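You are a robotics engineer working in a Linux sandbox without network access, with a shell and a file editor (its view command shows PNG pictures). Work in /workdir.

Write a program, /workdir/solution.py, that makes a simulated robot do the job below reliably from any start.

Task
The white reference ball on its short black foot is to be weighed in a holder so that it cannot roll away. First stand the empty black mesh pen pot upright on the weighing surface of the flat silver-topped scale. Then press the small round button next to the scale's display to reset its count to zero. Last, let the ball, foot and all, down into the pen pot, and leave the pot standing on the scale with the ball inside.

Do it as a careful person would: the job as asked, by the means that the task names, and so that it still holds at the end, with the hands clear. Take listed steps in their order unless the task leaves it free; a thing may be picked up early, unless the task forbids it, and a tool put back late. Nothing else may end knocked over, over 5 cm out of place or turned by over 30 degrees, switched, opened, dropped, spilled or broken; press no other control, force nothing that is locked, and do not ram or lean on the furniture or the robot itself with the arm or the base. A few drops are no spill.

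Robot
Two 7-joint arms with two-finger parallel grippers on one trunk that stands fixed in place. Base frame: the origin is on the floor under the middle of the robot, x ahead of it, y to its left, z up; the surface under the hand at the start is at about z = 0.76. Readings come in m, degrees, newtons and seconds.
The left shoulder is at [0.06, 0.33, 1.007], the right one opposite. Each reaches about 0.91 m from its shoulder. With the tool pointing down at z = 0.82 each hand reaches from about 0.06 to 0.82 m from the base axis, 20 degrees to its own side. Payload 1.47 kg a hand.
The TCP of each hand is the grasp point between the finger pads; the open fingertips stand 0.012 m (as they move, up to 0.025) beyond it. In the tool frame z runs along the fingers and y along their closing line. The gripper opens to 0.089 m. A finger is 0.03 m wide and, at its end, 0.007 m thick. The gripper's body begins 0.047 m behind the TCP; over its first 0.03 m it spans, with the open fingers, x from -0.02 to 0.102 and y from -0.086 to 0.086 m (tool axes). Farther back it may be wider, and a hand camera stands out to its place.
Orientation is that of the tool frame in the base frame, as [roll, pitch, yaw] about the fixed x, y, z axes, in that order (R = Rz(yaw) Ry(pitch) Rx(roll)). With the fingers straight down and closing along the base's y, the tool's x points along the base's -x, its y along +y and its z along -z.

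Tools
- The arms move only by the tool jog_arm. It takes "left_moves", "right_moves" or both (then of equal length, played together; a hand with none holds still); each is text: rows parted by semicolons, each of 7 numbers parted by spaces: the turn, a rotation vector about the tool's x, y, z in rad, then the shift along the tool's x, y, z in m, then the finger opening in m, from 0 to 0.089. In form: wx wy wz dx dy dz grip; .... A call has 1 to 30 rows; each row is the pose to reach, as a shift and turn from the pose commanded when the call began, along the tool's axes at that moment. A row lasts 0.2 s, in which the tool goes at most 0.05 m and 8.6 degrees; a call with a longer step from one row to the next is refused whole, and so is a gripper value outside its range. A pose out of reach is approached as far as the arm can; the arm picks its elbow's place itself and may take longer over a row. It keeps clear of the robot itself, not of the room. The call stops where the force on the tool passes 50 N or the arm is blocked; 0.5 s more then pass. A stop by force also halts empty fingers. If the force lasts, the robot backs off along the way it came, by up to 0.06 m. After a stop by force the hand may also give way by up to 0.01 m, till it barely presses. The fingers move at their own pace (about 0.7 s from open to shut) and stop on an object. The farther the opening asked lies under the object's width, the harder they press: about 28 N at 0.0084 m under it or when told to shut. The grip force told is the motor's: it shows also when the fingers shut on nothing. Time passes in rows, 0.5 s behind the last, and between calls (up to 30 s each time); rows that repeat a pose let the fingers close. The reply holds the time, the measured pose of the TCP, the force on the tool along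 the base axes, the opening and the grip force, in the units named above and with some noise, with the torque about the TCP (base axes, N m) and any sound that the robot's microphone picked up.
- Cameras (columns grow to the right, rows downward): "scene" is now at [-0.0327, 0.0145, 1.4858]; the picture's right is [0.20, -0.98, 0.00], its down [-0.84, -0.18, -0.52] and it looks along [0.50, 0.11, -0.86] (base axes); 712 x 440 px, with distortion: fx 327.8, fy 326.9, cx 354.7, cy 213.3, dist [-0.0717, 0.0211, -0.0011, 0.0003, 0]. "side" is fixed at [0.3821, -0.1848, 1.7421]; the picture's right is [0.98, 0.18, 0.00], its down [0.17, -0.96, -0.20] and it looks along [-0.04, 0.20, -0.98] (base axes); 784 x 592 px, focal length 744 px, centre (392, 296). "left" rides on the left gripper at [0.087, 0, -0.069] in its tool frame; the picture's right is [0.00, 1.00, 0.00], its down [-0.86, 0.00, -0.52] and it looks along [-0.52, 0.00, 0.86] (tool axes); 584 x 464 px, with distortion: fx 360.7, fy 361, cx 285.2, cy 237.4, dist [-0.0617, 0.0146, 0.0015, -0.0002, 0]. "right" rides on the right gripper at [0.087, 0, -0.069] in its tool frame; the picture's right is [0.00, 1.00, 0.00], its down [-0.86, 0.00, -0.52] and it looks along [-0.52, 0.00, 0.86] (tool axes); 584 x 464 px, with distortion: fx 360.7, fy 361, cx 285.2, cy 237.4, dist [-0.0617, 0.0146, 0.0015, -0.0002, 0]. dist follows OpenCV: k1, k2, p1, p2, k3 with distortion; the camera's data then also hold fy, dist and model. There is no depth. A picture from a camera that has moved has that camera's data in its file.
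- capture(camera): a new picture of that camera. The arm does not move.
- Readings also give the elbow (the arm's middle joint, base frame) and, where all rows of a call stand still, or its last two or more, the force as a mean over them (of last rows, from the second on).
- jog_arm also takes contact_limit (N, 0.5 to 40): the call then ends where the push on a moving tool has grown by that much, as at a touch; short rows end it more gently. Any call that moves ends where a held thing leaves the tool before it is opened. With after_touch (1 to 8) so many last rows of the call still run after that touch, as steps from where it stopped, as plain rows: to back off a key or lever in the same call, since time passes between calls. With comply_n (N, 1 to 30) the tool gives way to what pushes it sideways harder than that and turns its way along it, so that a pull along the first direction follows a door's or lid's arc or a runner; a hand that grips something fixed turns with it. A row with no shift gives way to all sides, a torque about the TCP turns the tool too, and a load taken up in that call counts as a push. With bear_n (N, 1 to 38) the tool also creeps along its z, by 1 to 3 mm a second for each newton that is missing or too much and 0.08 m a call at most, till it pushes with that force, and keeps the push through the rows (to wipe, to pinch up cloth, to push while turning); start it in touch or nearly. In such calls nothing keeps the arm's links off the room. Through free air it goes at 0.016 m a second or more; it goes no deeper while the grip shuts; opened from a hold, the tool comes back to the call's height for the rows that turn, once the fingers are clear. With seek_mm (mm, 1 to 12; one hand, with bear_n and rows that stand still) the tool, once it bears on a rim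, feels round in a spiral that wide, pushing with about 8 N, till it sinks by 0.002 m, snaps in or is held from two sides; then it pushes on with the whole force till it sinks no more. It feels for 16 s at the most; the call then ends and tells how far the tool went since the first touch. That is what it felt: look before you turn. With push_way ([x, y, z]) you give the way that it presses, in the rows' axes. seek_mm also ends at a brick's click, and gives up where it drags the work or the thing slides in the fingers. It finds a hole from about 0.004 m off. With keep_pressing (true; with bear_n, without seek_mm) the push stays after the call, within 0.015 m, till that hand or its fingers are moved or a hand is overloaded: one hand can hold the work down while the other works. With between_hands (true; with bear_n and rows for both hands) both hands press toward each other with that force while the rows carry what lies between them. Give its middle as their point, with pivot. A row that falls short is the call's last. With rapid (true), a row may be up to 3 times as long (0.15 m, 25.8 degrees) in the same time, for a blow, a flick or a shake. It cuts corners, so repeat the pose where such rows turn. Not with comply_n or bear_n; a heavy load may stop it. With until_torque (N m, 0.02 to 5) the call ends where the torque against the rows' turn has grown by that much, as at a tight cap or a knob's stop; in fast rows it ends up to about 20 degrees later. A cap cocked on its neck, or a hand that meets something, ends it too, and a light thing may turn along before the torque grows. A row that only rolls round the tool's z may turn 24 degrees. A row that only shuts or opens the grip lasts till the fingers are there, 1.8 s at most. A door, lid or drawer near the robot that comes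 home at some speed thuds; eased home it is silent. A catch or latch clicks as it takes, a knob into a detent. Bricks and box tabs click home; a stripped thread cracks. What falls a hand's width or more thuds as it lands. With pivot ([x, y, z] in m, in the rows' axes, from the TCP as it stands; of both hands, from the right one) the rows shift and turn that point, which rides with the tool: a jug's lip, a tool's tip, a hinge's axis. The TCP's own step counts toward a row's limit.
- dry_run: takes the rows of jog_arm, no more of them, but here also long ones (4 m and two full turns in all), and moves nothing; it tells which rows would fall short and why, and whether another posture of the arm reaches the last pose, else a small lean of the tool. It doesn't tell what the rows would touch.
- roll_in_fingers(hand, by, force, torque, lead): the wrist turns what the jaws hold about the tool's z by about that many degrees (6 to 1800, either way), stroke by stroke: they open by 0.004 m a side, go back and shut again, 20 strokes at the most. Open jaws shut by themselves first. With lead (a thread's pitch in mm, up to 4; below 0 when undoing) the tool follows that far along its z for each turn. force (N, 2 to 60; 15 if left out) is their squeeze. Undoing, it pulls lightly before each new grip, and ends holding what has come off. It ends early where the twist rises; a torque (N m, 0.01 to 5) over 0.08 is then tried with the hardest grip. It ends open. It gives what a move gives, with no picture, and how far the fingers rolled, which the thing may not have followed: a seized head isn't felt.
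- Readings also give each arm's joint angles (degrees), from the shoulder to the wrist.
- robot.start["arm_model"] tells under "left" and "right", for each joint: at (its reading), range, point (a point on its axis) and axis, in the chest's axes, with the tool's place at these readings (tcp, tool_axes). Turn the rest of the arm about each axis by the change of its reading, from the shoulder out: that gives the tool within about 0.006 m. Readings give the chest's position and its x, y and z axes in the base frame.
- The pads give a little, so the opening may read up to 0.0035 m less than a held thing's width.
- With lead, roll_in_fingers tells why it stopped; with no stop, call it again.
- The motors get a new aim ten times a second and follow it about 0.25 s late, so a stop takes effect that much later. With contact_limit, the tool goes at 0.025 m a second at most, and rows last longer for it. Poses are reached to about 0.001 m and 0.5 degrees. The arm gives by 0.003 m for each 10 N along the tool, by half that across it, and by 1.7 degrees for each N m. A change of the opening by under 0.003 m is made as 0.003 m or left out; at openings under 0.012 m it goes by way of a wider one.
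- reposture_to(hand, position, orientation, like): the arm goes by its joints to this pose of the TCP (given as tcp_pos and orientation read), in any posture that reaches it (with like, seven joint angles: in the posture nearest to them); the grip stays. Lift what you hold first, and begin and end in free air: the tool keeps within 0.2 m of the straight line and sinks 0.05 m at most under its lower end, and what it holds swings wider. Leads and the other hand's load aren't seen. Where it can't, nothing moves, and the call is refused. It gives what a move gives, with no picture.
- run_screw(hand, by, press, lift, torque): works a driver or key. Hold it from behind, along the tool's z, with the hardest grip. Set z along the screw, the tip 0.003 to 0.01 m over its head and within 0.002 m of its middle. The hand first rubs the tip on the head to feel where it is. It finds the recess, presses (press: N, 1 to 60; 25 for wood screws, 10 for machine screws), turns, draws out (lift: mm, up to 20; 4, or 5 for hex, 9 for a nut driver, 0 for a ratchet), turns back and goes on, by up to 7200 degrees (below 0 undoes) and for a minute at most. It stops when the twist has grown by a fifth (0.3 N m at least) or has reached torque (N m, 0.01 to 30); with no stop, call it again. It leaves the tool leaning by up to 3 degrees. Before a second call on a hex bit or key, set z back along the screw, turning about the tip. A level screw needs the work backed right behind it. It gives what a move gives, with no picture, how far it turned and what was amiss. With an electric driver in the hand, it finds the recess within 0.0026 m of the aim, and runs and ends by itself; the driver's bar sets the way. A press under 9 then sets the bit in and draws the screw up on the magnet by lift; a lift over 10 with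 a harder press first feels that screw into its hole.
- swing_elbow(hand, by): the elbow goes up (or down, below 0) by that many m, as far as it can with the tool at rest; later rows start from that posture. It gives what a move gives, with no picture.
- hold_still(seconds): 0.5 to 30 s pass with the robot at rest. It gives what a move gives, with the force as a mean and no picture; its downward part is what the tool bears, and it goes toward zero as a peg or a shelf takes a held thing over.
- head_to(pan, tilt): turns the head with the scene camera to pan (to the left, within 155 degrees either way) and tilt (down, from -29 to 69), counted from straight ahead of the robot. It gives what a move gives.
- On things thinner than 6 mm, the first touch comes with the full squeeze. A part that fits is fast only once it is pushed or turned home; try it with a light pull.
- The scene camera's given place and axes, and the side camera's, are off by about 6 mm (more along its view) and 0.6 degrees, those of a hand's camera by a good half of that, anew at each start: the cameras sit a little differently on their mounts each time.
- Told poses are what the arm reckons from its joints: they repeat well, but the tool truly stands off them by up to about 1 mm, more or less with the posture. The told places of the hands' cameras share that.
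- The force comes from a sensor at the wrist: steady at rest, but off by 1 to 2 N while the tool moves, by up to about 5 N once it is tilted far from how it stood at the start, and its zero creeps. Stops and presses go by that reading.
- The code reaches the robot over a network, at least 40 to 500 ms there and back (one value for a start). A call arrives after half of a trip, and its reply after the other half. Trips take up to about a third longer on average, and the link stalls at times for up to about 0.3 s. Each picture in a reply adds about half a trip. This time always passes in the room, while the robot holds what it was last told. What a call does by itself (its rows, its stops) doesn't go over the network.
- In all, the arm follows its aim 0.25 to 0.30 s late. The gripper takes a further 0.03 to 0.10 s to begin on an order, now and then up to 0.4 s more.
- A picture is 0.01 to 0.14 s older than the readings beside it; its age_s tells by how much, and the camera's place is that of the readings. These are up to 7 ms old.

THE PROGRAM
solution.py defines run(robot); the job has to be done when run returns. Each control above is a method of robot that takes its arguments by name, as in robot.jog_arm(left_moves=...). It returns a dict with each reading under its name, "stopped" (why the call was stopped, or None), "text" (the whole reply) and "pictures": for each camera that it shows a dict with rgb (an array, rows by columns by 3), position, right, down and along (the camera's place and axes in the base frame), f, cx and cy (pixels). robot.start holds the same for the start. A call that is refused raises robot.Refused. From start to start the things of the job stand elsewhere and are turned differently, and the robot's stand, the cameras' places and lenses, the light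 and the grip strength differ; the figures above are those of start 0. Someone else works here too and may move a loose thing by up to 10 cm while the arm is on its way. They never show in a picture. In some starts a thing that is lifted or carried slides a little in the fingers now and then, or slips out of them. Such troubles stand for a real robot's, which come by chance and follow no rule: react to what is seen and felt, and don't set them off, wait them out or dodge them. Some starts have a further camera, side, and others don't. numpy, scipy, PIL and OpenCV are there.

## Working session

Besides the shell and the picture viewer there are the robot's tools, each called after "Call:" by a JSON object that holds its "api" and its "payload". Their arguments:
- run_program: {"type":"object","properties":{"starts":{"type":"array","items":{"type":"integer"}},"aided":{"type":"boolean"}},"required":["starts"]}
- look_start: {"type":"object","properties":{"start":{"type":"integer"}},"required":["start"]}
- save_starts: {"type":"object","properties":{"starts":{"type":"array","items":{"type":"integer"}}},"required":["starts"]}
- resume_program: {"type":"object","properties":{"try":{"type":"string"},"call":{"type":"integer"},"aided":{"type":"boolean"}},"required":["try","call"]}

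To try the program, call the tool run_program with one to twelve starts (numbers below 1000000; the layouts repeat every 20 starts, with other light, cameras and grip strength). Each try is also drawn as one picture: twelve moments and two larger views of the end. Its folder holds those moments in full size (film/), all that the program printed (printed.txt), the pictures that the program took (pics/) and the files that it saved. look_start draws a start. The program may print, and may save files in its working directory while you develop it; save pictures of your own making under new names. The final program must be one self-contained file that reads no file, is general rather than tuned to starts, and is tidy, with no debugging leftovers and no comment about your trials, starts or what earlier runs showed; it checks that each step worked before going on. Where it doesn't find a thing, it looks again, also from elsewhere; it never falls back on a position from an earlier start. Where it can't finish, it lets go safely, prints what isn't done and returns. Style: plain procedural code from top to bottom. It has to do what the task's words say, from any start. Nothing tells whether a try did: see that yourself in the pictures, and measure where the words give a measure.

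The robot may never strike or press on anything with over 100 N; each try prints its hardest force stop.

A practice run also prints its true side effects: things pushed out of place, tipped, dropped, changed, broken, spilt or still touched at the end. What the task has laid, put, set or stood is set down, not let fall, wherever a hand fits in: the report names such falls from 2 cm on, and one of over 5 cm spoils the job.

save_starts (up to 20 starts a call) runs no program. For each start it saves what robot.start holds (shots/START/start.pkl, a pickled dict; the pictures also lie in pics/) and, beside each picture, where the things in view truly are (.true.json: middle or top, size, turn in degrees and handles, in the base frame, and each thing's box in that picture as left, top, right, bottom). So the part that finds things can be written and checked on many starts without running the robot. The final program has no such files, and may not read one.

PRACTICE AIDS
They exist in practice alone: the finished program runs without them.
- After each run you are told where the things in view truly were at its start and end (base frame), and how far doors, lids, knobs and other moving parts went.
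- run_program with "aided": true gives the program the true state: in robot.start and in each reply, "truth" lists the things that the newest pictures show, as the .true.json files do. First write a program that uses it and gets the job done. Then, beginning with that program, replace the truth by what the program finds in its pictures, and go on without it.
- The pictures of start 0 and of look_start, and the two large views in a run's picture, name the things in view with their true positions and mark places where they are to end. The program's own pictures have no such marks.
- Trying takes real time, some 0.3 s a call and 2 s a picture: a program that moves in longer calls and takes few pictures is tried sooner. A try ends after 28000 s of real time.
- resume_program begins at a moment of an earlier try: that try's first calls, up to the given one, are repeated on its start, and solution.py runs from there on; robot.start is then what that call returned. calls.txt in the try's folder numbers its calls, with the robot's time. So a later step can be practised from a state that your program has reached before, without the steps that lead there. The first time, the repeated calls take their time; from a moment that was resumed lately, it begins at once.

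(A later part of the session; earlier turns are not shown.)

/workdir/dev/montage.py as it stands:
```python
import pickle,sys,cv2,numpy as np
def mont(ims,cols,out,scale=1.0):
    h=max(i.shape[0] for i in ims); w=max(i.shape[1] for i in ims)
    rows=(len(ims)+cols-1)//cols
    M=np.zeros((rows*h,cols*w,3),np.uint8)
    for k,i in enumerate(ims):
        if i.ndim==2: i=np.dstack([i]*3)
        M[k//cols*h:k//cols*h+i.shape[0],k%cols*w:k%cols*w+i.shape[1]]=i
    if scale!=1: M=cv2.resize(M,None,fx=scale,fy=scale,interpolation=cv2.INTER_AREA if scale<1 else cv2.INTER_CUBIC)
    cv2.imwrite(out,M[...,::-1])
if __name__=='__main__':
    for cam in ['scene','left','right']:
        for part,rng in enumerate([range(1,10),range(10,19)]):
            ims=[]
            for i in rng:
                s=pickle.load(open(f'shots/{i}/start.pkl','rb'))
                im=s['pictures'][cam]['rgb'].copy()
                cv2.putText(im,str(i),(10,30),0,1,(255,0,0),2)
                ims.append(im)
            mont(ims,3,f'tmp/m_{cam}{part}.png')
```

View /workdir/tmp/m_scene0.png

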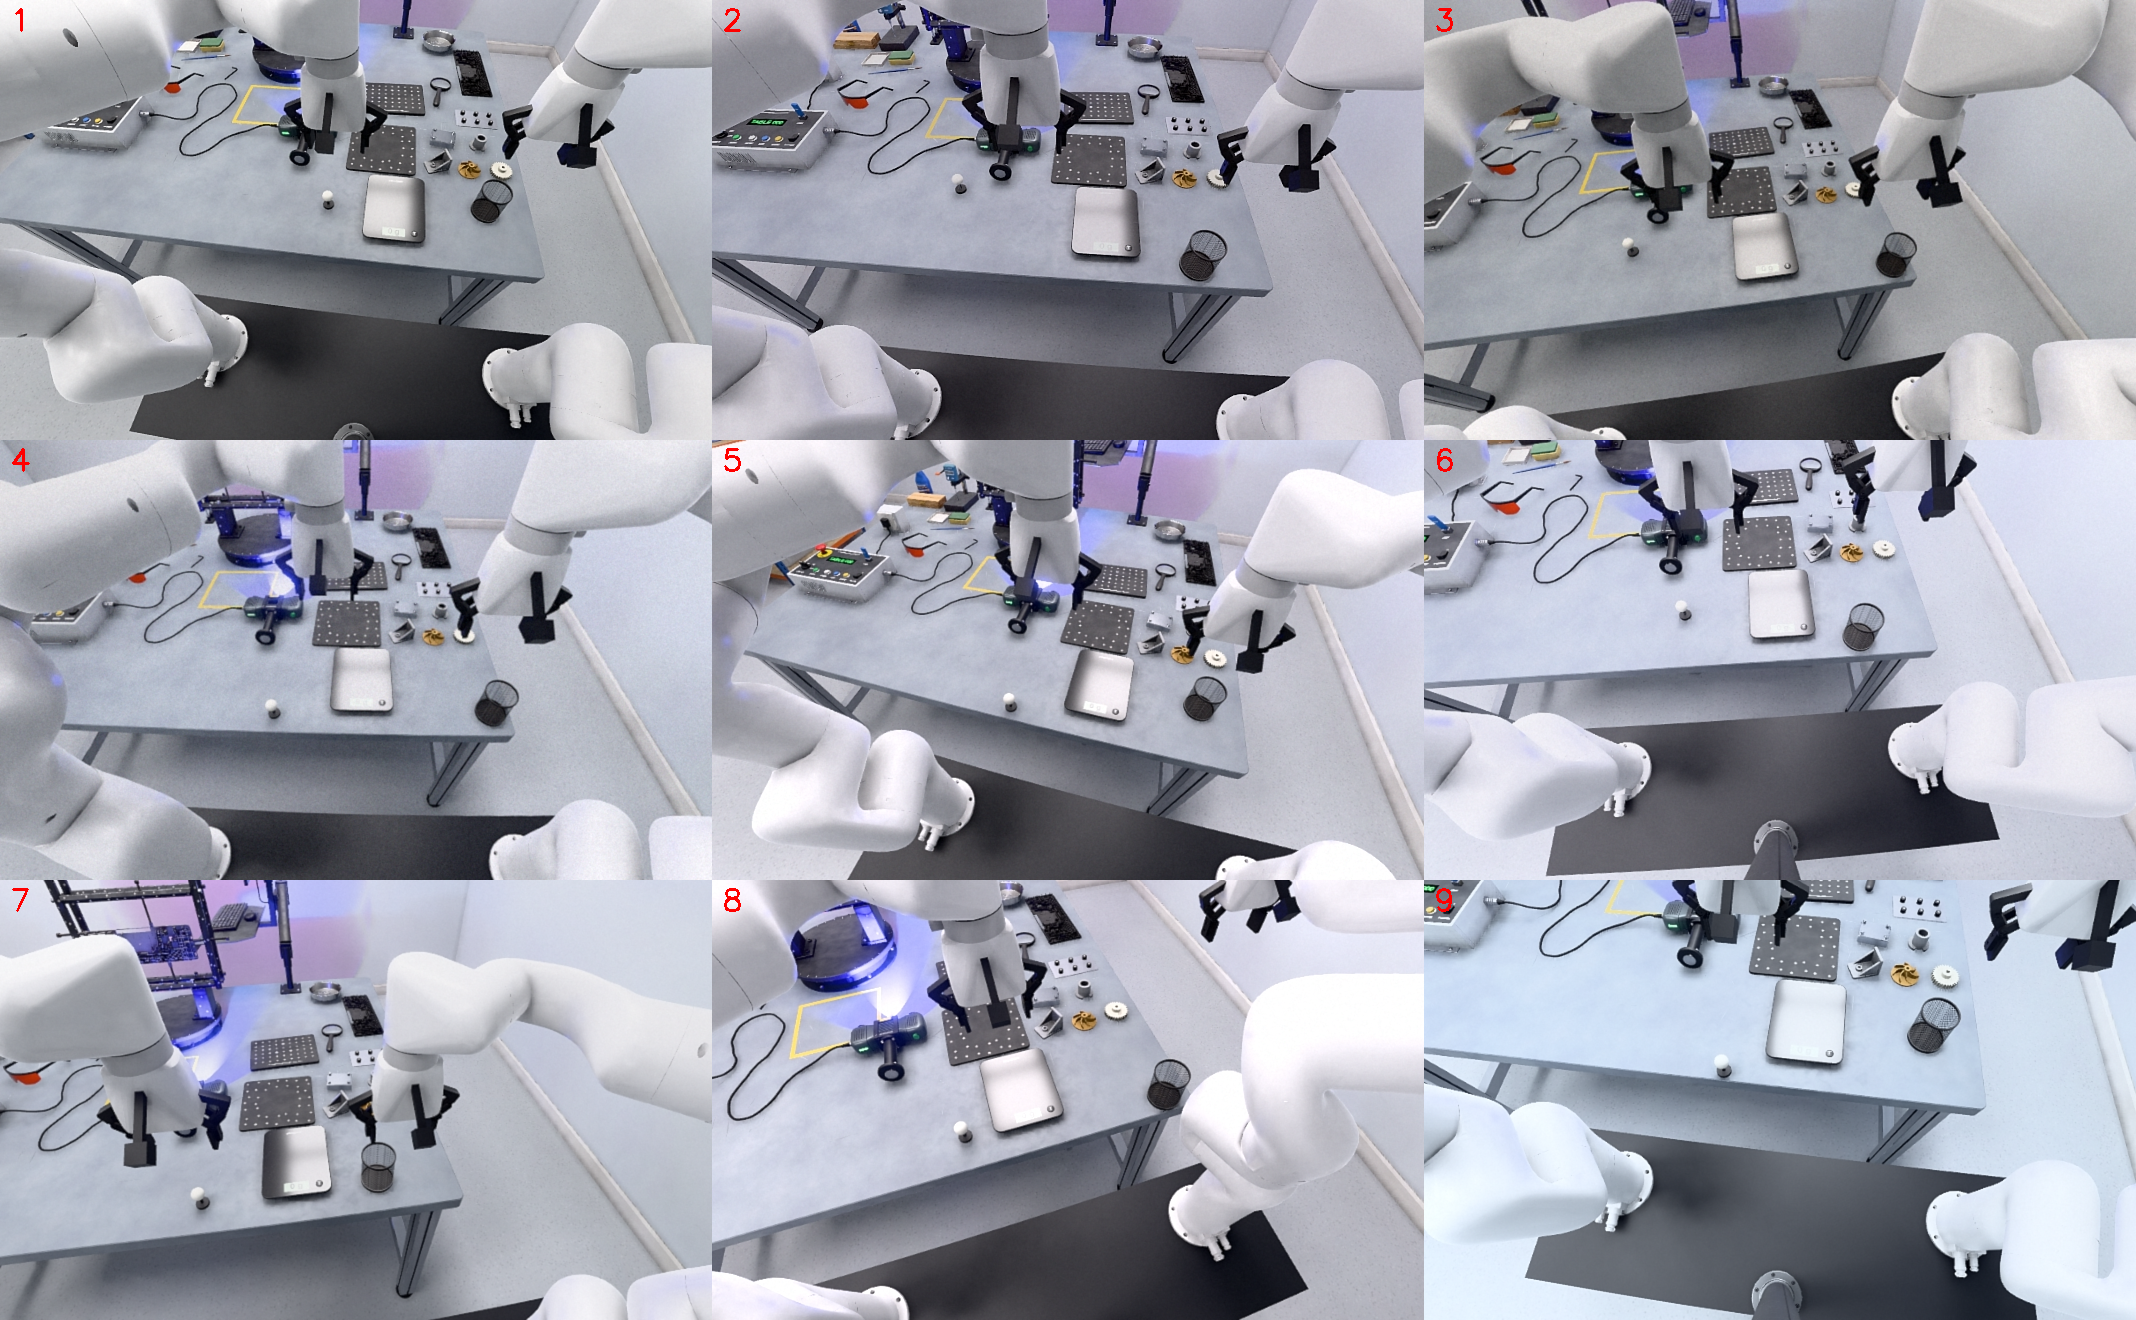

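View /workdir/tmp/m_left0.png

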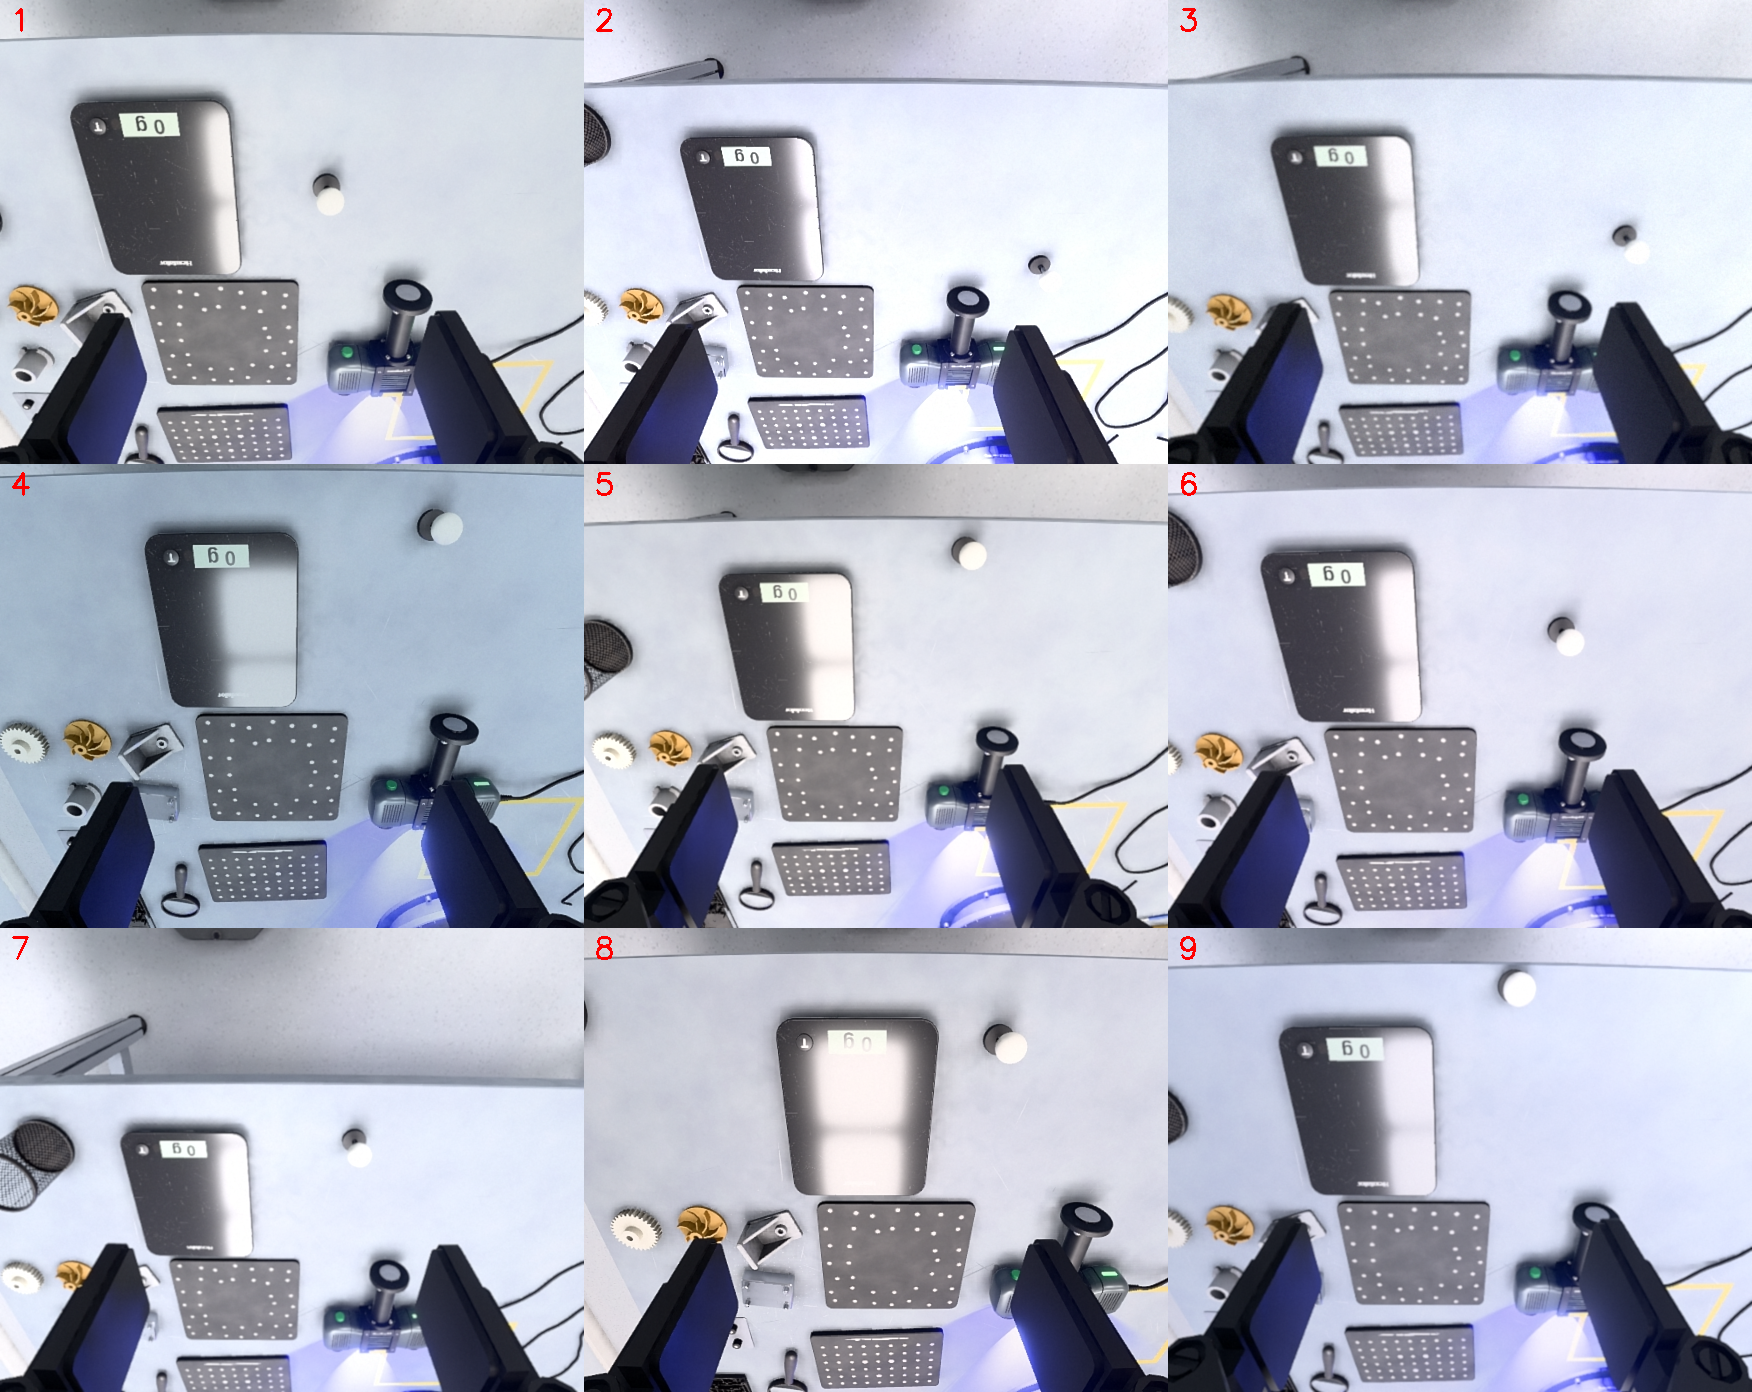

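View /workdir/tmp/m_right0.png

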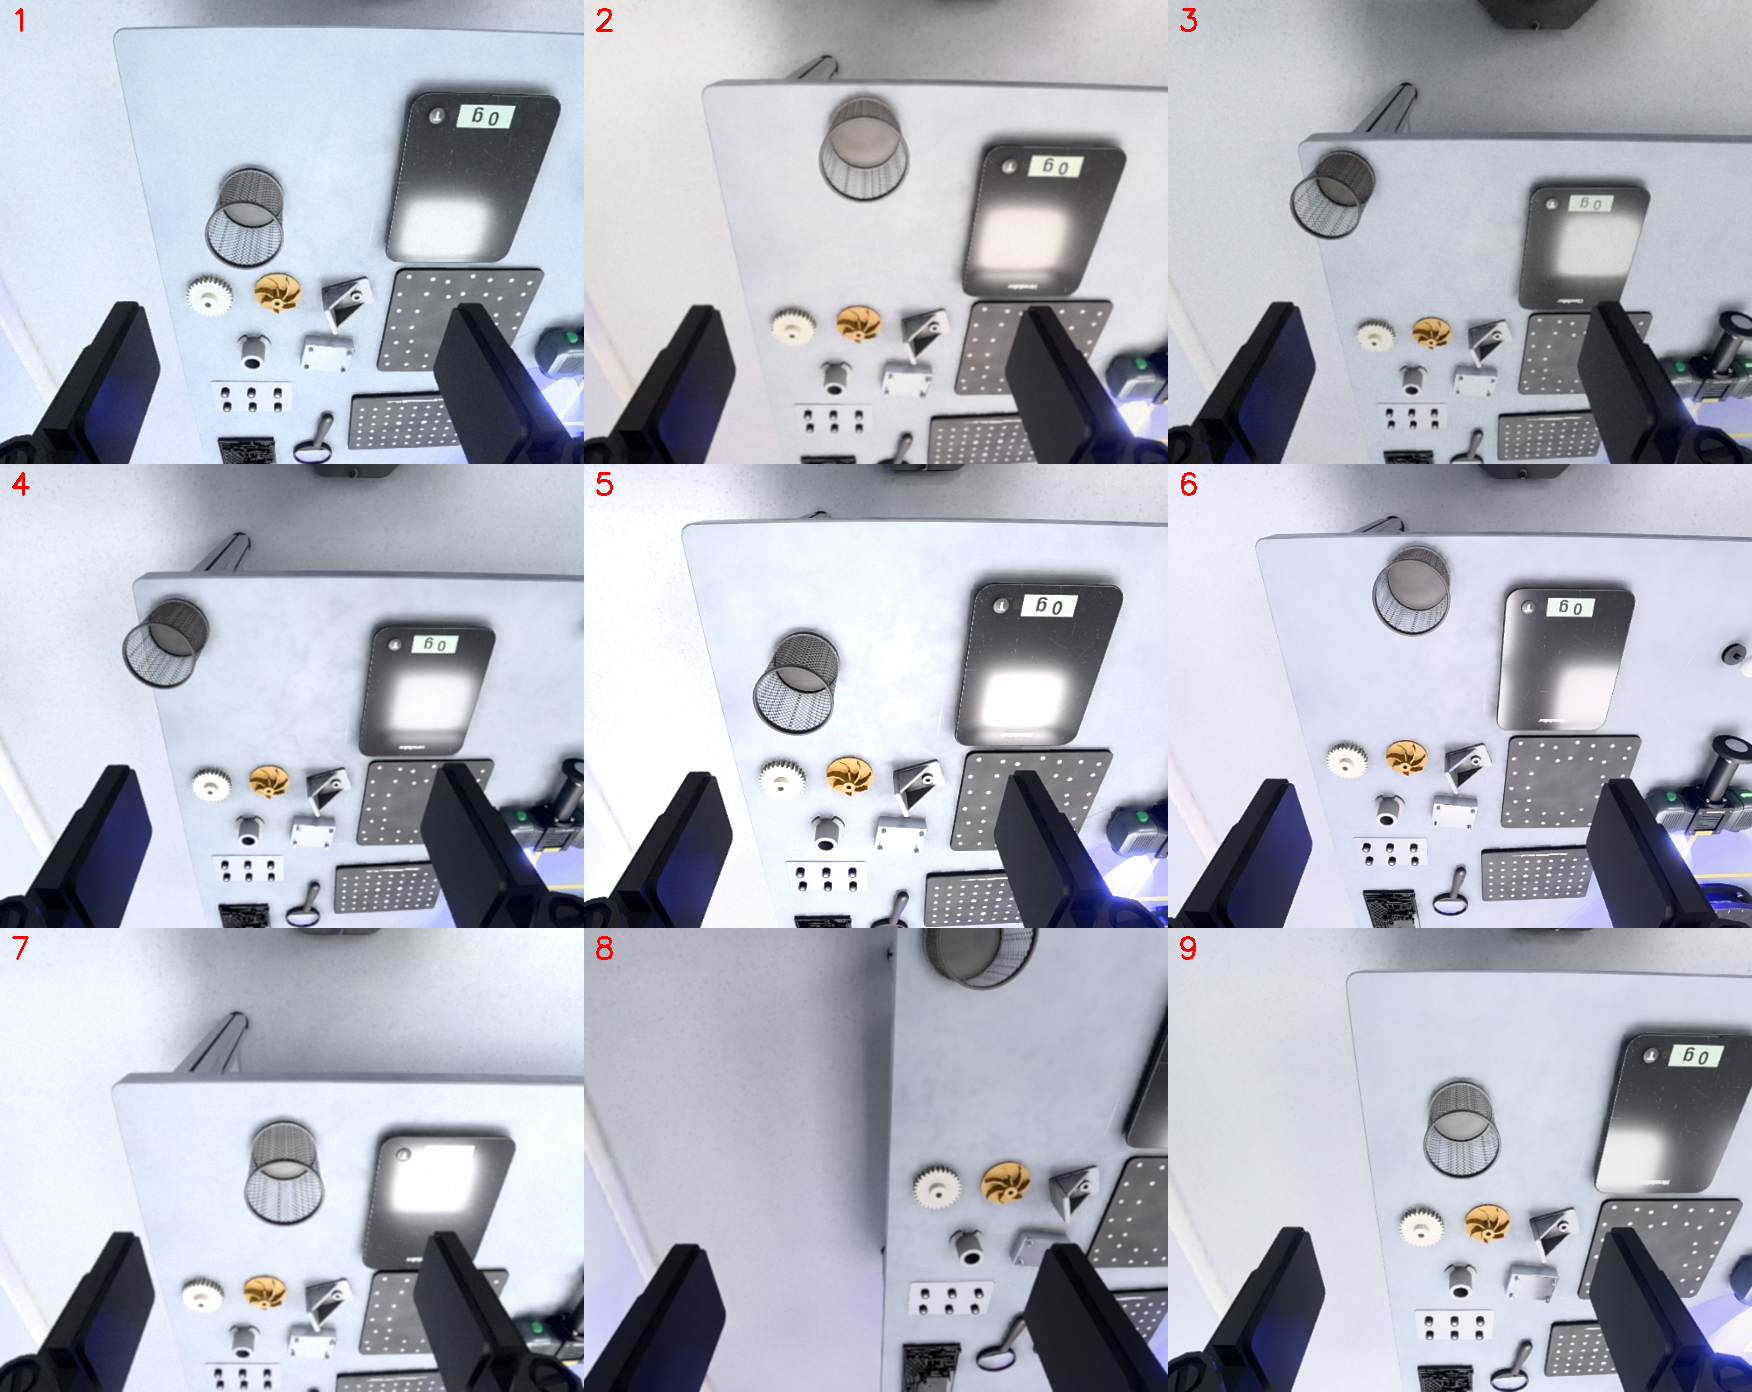

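```bash
cd /workdir; cat > dev/base.py <<'E'
import numpy as np, cv2, pickle
from scipy.spatial.transform import Rotation as Rot
class S: pass
st=S()
def down(yaw=0.0,pitch=0.0):
    return (Rot.from_euler('z',yaw,degrees=True)*Rot.from_euler('y',pitch,degrees=True)*Rot.from_euler('xyz',[180,0,180],degrees=True))
def pose(h):
    return np.array(st.r[h+'_tcp_pos'],float),Rot.from_euler('xyz',st.r[h+'_orientation'],degrees=True)
def show(tag,h):
    r=st.r
    print(tag,r['clock'],r[h+'_tcp_pos'],r[h+'_orientation'],'F',r[h+'_contact_force'],'M',r[h+'_moment'],'w',r[h+'_grip_width'],r[h+'_gripper_force'],'stop',r['stopped'],list(r.get('pictures',{})))
def move(h,p=None,R=None,g=None,step=0.04,hold=0,tag='',**kw):
    p0,R0=pose(h)
    p=p0 if p is None else np.array(p,float); R=R0 if R is None else R
    if g is not None: st.g[h]=g
    d=R0.inv().apply(p-p0); w=(R0.inv()*R).as_rotvec()
    n=int(max(1,np.ceil(np.linalg.norm(d)/step),np.ceil(np.degrees(np.linalg.norm(w))/7.5)))
    n=min(n,30-hold)
    rows=[np.r_[w*k/n,d*k/n,st.g[h]] for k in range(1,n+1)]
    rows+= [rows[-1]]*hold
    st.r=st.robot.jog_arm(**{h+'_moves':';'.join(' '.join('%.5f'%v for v in r) for r in rows)},**kw)
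    show('move '+tag,h)
    return st.r
def cap(c,name=None):
    r=st.robot.capture(camera=c)
    p=r['pictures'][c]
    if name:
        pickle.dump((p,{k:v for k,v in r.items() if k!='pictures'}),open(name+'.pkl','wb'))
    return p
def init(robot):
    st.robot=robot; st.r=robot.start; st.g={h:min(0.089,robot.start[h+'_grip_width']+0.0003) for h in('left','right')}
def truth(r):
    t=r['truth']
    t=t['things'] if isinstance(t,dict) and 'things' in t else t
    return {x['name']:x for x in t}
E
cat > dev/e1.py <<'E'
def run(robot):
    init(robot)
    print(type(robot.start['truth']), str(robot.start['truth'])[:300])
    T=truth(robot.start)
    pot=np.array(T['pen pot']['centre']); ball=np.array(T['reference sphere']['centre']); pan=np.array(T['bench scale pan']['top']); btn=np.array(T['bench scale tare button']['centre'])
    # gripper side view
    move('left',[0.45,0.10,0.95],down(-90),tag='L')
    print(st.r['text'])
    move('right',[0.45,-0.12,0.93],down(90,-55),tag='R')
    for g in (0.089,0.04,0.028,0.0):
        move('left',g=g,hold=3)
        cap('right','side_%03d'%(g*1000))
    move('left',R=down(0),g=0.028)
    cap('right','front_028')
    move('left',g=0.089,hold=3)
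    move('left',[0.35,0.35,1.05],down(0))
    move('right',[0.40,-0.15,1.05],down(0))
    move('right',[pot[0],pot[1],0.95],down(0))
    cap('right','pot_95')
    move('right',[pot[0],pot[1],0.89],down(0))
    cap('right','pot_89')
    move('right',[pot[0],pot[1],0.84],down(0),step=0.01,contact_limit=5)
    cap('right','pot_84')
    move('right',g=0.07,hold=3)
    move('right',[pot[0],pot[1],0.875],step=0.02,hold=2)
    cap('right','pot_held')
    move('right',[pan[0],pan[1],0.875],step=0.03,hold=2)
    move('right',[pan[0],pan[1],0.85],step=0.003,contact_limit=3)
    print(st.r['text'])
    move('right',g=0.089,hold=3)
    move('right',[pan[0],pan[1],0.95])
    cap('right','pot_set')
    move('right',[btn[0],btn[1],0.95])
    cap('right','btn_95')
    move('right',[btn[0],btn[1],0.85],g=0)
    cap('right','btn_85')
    move('right',[btn[0],btn[1],0.815])
    cap('right','btn_815')
    move('right',[btn[0],btn[1],0.79],step=0.002,contact_limit=6)
    print(st.r['text'])
    cap('right','btn_pressed')
    move('right',[btn[0],btn[1],0.93])
    cap('right','btn_after')
    move('right',[0.36,-0.3,1.0],g=0.089)
    move('left',[ball[0],ball[1],0.92])
    cap('left','ball_92')
    move('left',[ball[0],ball[1],0.86],g=0.06)
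    cap('left','ball_86')
    move('left',[ball[0],ball[1],0.82],step=0.02)
    cap('left','ball_82')
    move('left',g=0.02,hold=3)
    move('left',[ball[0],ball[1],0.955],hold=2)
    cap('left','ball_held')
    move('left',[pan[0],pan[1],0.955],hold=2)
    cap('left','ball_over')
    move('right',[pan[0]-0.0,pan[1]-0.2,0.9],down(90,-55),tag='R')
    move('left',[pan[0],pan[1],0.83],step=0.005,contact_limit=3)
    print(st.r['text'])
    cap('left','ball_in'); cap('right','ball_in_side'); cap('scene','ball_in_scene')
    move('left',g=0.038,hold=3)
    cap('left','ball_open')
    move('left',[pan[0],pan[1],0.97],step=0.02)
    cap('left','end')
E
cat dev/base.py dev/e1.py > solution.py
```

```text
(no output)
```

Call:
{"api": "run_program", "payload": {"starts": [0], "aided": true}}

```text
start 0: the program ran to its end; ended at 85 s after 60 calls; force stops 0; side effects: pen pot is still touched; picture: runs/002_start0/film.png
truly, at the start (base frame, m): pen pot middle [0.507, -0.192, 0.809], turned -132.0 degrees; bench scale pan top [0.538, 0.0, 0.778], turned -90.0 degrees; bench scale tare button middle [0.434, -0.055, 0.779], slid to -0.0 (shut 0.0, open 0.002); reference sphere middle [0.382, 0.131, 0.789], turned -138.0 degrees; bench scale middle [0.52, 0.0, 0.769], turned -90.0 degrees; broken bronze impeller middle [0.695, -0.23, 0.774], turned -90.0 degrees; nylon gear middle [0.7, -0.33, 0.773], turned -90.0 degrees
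truly, at the end (base frame, m): pen pot middle [0.538, 0.0, 0.937], turned -133.0 degrees; bench scale pan top [0.538, 0.0, 0.778], turned -90.0 degrees; bench scale tare button middle [0.434, -0.055, 0.779], slid to -0.0 (shut 0.0, open 0.002); reference sphere middle [0.538, 0.0, 0.922], turned -138.0 degrees; bench scale middle [0.52, 0.0, 0.769], turned -90.0 degrees; broken bronze impeller middle [0.695, -0.23, 0.774], turned -90.0 degrees; cast bracket middle [0.7, -0.125, 0.785], turned -70.0 degrees; nylon gear middle [0.7, -0.33, 0.773], turned -90.0 degrees; target plate middle [0.76, 0.05, 0.764], turned -90.0 degrees; scan button middle [0.765, 0.233, 0.789], slid to -0.0 (shut 0.0, open 0.003); polished mould insert middle [0.82, -0.15, 0.775], turned -98.0 degrees; chipped flanged bush middle [0.812, -0.27, 0.78], turned -90.0 degrees; scanner tool head middle [0.749, 0.319, 0.792], turned -89.0 degrees
truly, parts that move: bench scale tare button slides from 0 (shut) to 2 (open) mm: -0 at the start, -0 to 1.4 on the way, -0 at the end; scan button slides from 0 (shut) to 3 (open) mm: -0 at the start, -0 to -0 on the way, -0 at the end
0.3611, -0.2993, 0.9987] [179.7, -0.1, -179.9] F [-0.6, -0.2, 0.3] M [0.03, -0.09, 0.01] w 0.0887 0.0 stop None []
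move  57.5 [0.3816, 0.131, 0.9198] [179.7, -0.1, -179.9] F [0.2, 0.1, 0.0] M [-0.01, 0.01, 0.01] w 0.0887 0.0 stop None []
move  59.0 [0.3824, 0.1306, 0.8597] [179.8, 0.0, -179.9] F [-0.2, 0.4, -0.2] M [-0.05, -0.04, 0.0] w 0.0597 0.2 stop None []
move  60.5 [0.382, 0.1312, 0.8205] [179.8, 0.0, -180.0] F [-0.1, 0.3, 0.3] M [-0.06, -0.01, 0.0] w 0.0597 0.0 stop None []
move  62.8 [0.3818, 0.1312, 0.8204] [179.8, 0.0, -179.9] F [-0.4, 0.6, 0.3] M [-0.05, 0.0, 0.0] w 0.0296 24.5 stop None []
move  64.7 [0.3818, 0.131, 0.9554] [179.9, 0.1, -179.9] F [-0.2, 0.5, -1.2] M [-0.08, -0.03, 0.0] w 0.0296 24.4 stop None []
move  67.4 [0.5385, 0.0002, 0.9543] [179.9, 0.1, -179.9] F [-0.4, 0.4, -1.5] M [-0.05, -0.07, 0.0] w 0.0296 24.3 stop None []
move R 70.2 [0.4661, -0.239, 0.9404] [166.5, 32.6, -133.2] F [-0.1, -0.8, -0.3] M [0.12, -0.01, 0.02] w 0.0887 0.1 stop None []
move  75.4 [0.5381, -0.0001, 0.8537] [179.9, 0.1, -180.0] F [-0.4, -0.1, 0.3] M [-0.03, 0.0, 0.0] w 0.0296 24.1 stop stopped in row 22 (left hand): the force on the tool changed by as much as was asked; the commanded pose now lies on the row's line, as far along as the tool got []
clock: 75.4
left_tcp_pos: [0.5381, -0.0001, 0.8537]
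left_orientation: [179.9, 0.1, -180.0]
left_contact_force: [-0.4, -0.1, 0.3]
left_moment: [-0.03, 0.0, 0.0]
left_grip_width: 0.0296
left_gripper_force: 24.1
left_joint angles: [160.8, -84.6, -81.3, 92.7, -84.2, 98.5, -105.6]
left_elbow: [0.352, 0.377, 1.0431]
right_tcp_pos: [0.466, -0.239, 0.9408]
right_orientation: [166.5, 32.7, -133.2]
right_contact_force: [-0.5, -0.9, -0.1]
right_moment: [0.1, -0.05, -0.01]
right_grip_width: 0.0887
right_gripper_force: 0.1
right_joint angles: [98.6, -115.6, -64.5, 139.0, -78.6, 91.9, -175.3]
right_elbow: [0.1481, -0.5941, 0.9009]
left joints allow a turn about the tool's z of: [70.0, -280.0]
chest position: [0.0001, -0.0001, 1.007]
chest axes: [[1.0, 0.0, 0.0], [0.0, 1.0, 0.0], [0.0, 0.0, 1.0]]
head pan, tilt: [11.8, 59.0]
stopped in row 22 (left hand): the force on the tool changed by as much as was asked; the commanded pose now lies on the row's line, as far along as the tool got
move  82.8 [0.5384, -0.0003, 0.856] [-180.0, 0.1, -179.9] F [-0.1, 0.0, 3.2] M [0.04, 0.02, -0.01] w 0.034 0.1 stop None []
move  85.0 [0.5372, -0.0001, 0.9665] [179.9, 0.0, -179.9] F [0.0, 0.2, -2.6] M [-0.02, 0.0, 0.0] w 0.034 0.1 stop None []
```

```bash
cd /workdir; ls runs/002_start0 runs/002_start0/pics | tr '\n' ' '; grep -E "^move" runs/002_start0/printed.txt | cut -c1-170 | head -28; cat > dev/mp.py <<'E'
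import sys,pickle,cv2
sys.path.insert(0,'/workdir/dev')
from montage import mont
d=sys.argv[1]; out=sys.argv[2]; cols=int(sys.argv[3])
ims=[]
for n in sys.argv[4:]:
    p,r=pickle.load(open(f'{d}/{n}.pkl','rb'))
    im=p['rgb'].copy(); cv2.putText(im,n,(5,20),0,0.6,(255,0,0),2); ims.append(im)
mont(ims,cols,out)
E
python3 dev/mp.py runs/002_start0 tmp/a.png 3 side_089 side_040 side_028 side_000 front_028 ball_in_side
```

```text
runs/002_start0: ball_82.pkl ball_86.pkl ball_92.pkl ball_held.pkl ball_in.pkl ball_in_scene.pkl ball_in_side.pkl ball_open.pkl ball_over.pkl btn_815.pkl btn_85.pkl btn_95.pkl btn_after.pkl btn_pressed.pkl calls.txt end.pkl film film.png front_028.pkl pics pot_84.pkl pot_89.pkl pot_95.pkl pot_held.pkl pot_set.pkl printed.txt side_000.pkl side_028.pkl side_040.pkl side_089.pkl solution.py  runs/002_start0/pics: 000_left.json 000_left.png 000_right.json 000_right.png 000_scene.json 000_scene.png 000_side.json 000_side.png 005_right.json 005_right.png 007_right.json 007_right.png 010_right.json 010_right.png 012_right.json 012_right.png 015_right.json 015_right.png 021_right.json 021_right.png 023_right.json 023_right.png 026_right.json 026_right.png 029_right.json 029_right.png 036_right.json 036_right.png 038_right.json 038_right.png 040_right.json 040_right.png 042_right.json 042_right.png 045_right.json 045_right.png 047_right.json 047_right.png 051_left.json 051_left.png 053_left.json 053_left.png 056_left.json 056_left.png 059_left.json 059_left.png 062_left.json 062_left.png 066_left.json 066_left.png 067_right.json 067_right.png 068_scene.json 068_scene.png 071_left.json 071_left.png 073_left.json 073_left.png move L 3.0 [0.442, 0.0968, 0.9713] [-179.7, 0.5, 98.7] F [-0.3, 0.1, -0.2] M [-0.02, -0.04, -0.01] w 0.0887 0.1 stop None []
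move R 6.0 [0.4308, -0.1583, 0.9716] [168.0, 40.0, -122.6] F [-0.3, -0.9, 0.3] M [0.07, -0.02, 0.0] w 0.0887 0.1 stop None []
move  7.6 [0.4429, 0.0996, 0.9721] [-179.9, 0.0, 99.0] F [-0.1, 0.3, 0.0] M [-0.04, -0.02, 0.0] w 0.0887 0.0 stop None []
move  9.9 [0.4429, 0.0996, 0.9721] [-179.9, 0.0, 99.0] F [0.0, 0.3, 0.3] M [-0.03, 0.0, 0.0] w 0.0399 0.1 stop None []
move  11.9 [0.4429, 0.0996, 0.9721] [-179.9, 0.0, 99.0] F [-0.1, 0.3, 0.1] M [-0.04, -0.01, 0.0] w 0.0281 0.0 stop None []
move  14.0 [0.4429, 0.0996, 0.9721] [-179.9, 0.0, 99.0] F [-0.3, 0.3, 0.1] M [-0.05, -0.04, 0.0] w 0.0 23.0 stop None []
move  17.3 [0.443, 0.1, 0.9721] [179.9, 0.1, -179.8] F [-0.6, 0.2, 0.3] M [-0.01, -0.09, 0.01] w 0.0281 0.2 stop None []
move  19.6 [0.4429, 0.0998, 0.9722] [179.9, 0.1, -179.9] F [-0.5, -0.1, -0.1] M [0.02, -0.07, 0.0] w 0.0887 0.1 stop None []
move  21.8 [0.3504, 0.3506, 1.0495] [-179.9, 0.2, -179.9] F [0.0, 0.0, -0.2] M [0.0, -0.01, 0.01] w 0.0887 0.1 stop None []
move  24.5 [0.3999, -0.1499, 1.0503] [-179.9, -0.2, 180.0] F [-0.3, 0.0, 0.7] M [0.01, -0.03, 0.0] w 0.0887 0.0 stop None []
move  26.1 [0.5073, -0.1914, 0.9491] [-179.9, -0.3, -179.8] F [-0.5, 0.5, -0.1] M [-0.07, -0.08, 0.0] w 0.0887 0.0 stop None []
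move  27.6 [0.5075, -0.1923, 0.89] [-179.9, 0.4, 179.7] F [-0.5, -0.1, -0.1] M [0.01, -0.06, 0.0] w 0.0887 0.1 stop None []
move  30.6 [0.5069, -0.1913, 0.8402] [179.7, -0.3, -179.8] F [-0.5, 0.2, 0.3] M [-0.02, -0.07, 0.01] w 0.0887 0.0 stop None []
move  32.7 [0.507, -0.1915, 0.8406] [179.8, -0.3, -179.8] F [-0.2, 0.1, 0.5] M [-0.03, -0.02, 0.01] w 0.078 25.3 stop None []
move  34.3 [0.5065, -0.1922, 0.8751] [179.8, -0.3, -179.8] F [-0.4, -0.2, -0.7] M [0.02, -0.06, 0.0] w 0.078 24.8 stop None []
move  37.2 [0.5378, 0.0001, 0.8748] [179.8, -0.1, -179.8] F [-0.4, 0.1, -1.2] M [-0.01, -0.05, 0.01] w 0.078 25.2 stop None []
move  39.5 [0.5381, 0.0001, 0.8587] [179.8, -0.1, -179.8] F [-0.2, 0.2, 0.3] M [-0.02, 0.01, 0.0] w 0.078 24.8 stop stopped in row 8 (right hand): the force on the tool c
move  41.2 [0.5381, 0.0001, 0.8587] [179.8, -0.1, -179.8] F [-0.3, 0.0, 0.3] M [0.0, -0.04, 0.01] w 0.0884 0.1 stop None []
move  42.6 [0.5383, -0.0002, 0.9501] [179.7, -0.1, -179.8] F [-0.3, 0.0, 0.2] M [0.0, -0.04, 0.0] w 0.0884 0.1 stop None []
move  44.3 [0.4339, -0.0558, 0.9501] [179.7, 0.2, -179.9] F [-0.1, 0.1, -0.3] M [-0.03, -0.01, 0.0] w 0.0884 0.1 stop None []
move  46.0 [0.4337, -0.0536, 0.8493] [-179.9, -0.1, -179.9] F [-0.3, 0.0, -0.3] M [0.0, -0.04, 0.0] w 0.0 22.1 stop None []
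move  47.2 [0.4339, -0.0548, 0.8157] [180.0, -0.2, -179.9] F [-0.3, 0.2, 0.2] M [-0.02, -0.03, 0.0] w 0.0 22.7 stop None []
move  50.2 [0.4344, -0.0549, 0.8035] [180.0, -0.1, -179.9] F [-0.4, -0.6, 2.0] M [0.02, -0.06, 0.0] w 0.0 22.2 stop stopped in row 9 (right hand): the force on the tool c
move  52.1 [0.4335, -0.0562, 0.9295] [179.9, -0.1, -179.9] F [-0.5, 0.4, -0.1] M [-0.06, -0.06, 0.0] w 0.0 22.4 stop None []
move  55.4 [0.3611, -0.2993, 0.9987] [179.7, -0.1, -179.9] F [-0.6, -0.2, 0.3] M [0.03, -0.09, 0.01] w 0.0887 0.0 stop None []
move  57.5 [0.3816, 0.131, 0.9198] [179.7, -0.1, -179.9] F [0.2, 0.1, 0.0] M [-0.01, 0.01, 0.01] w 0.0887 0.0 stop None []
move  59.0 [0.3824, 0.1306, 0.8597] [179.8, 0.0, -179.9] F [-0.2, 0.4, -0.2] M [-0.05, -0.04, 0.0] w 0.0597 0.2 stop None []
move  60.5 [0.382, 0.1312, 0.8205] [179.8, 0.0, -180.0] F [-0.1, 0.3, 0.3] M [-0.06, -0.01, 0.0] w 0.0597 0.0 stop None []
```

View /workdir/tmp/a.png

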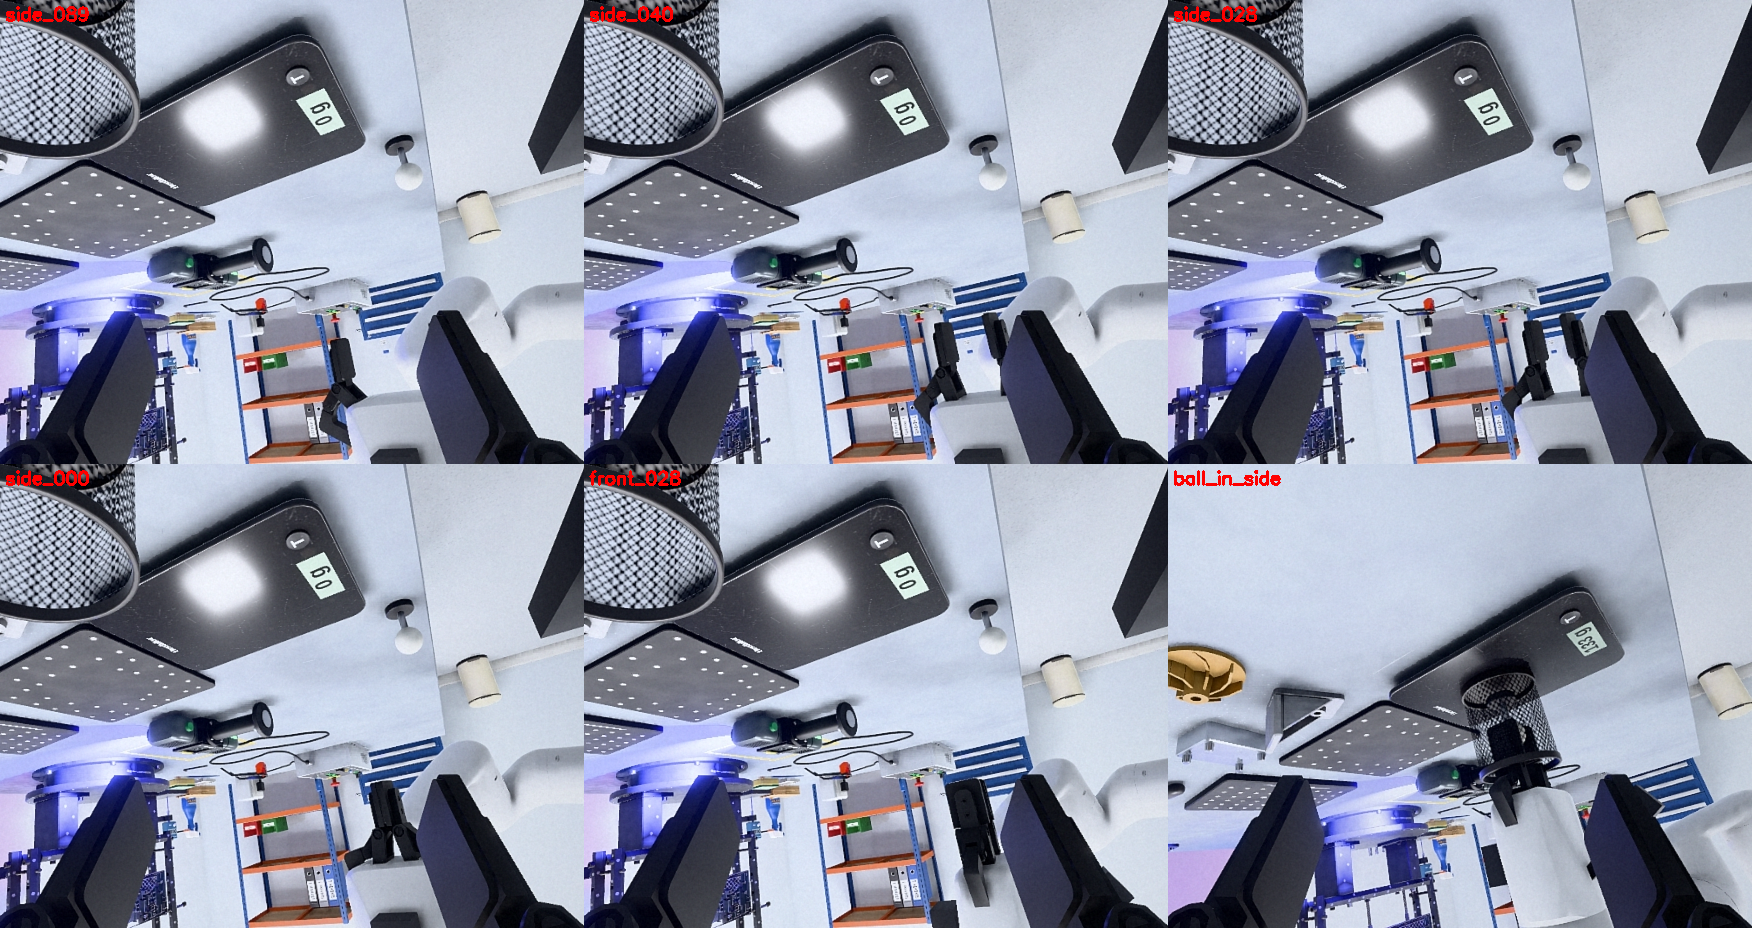

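```bash
cd /workdir; python3 dev/mp.py runs/002_start0 tmp/a.png 3 pot_95 pot_89 pot_held pot_set btn_95 btn_815 btn_after ball_92 ball_82 ball_over ball_in ball_open
```

```text
(no output)
```

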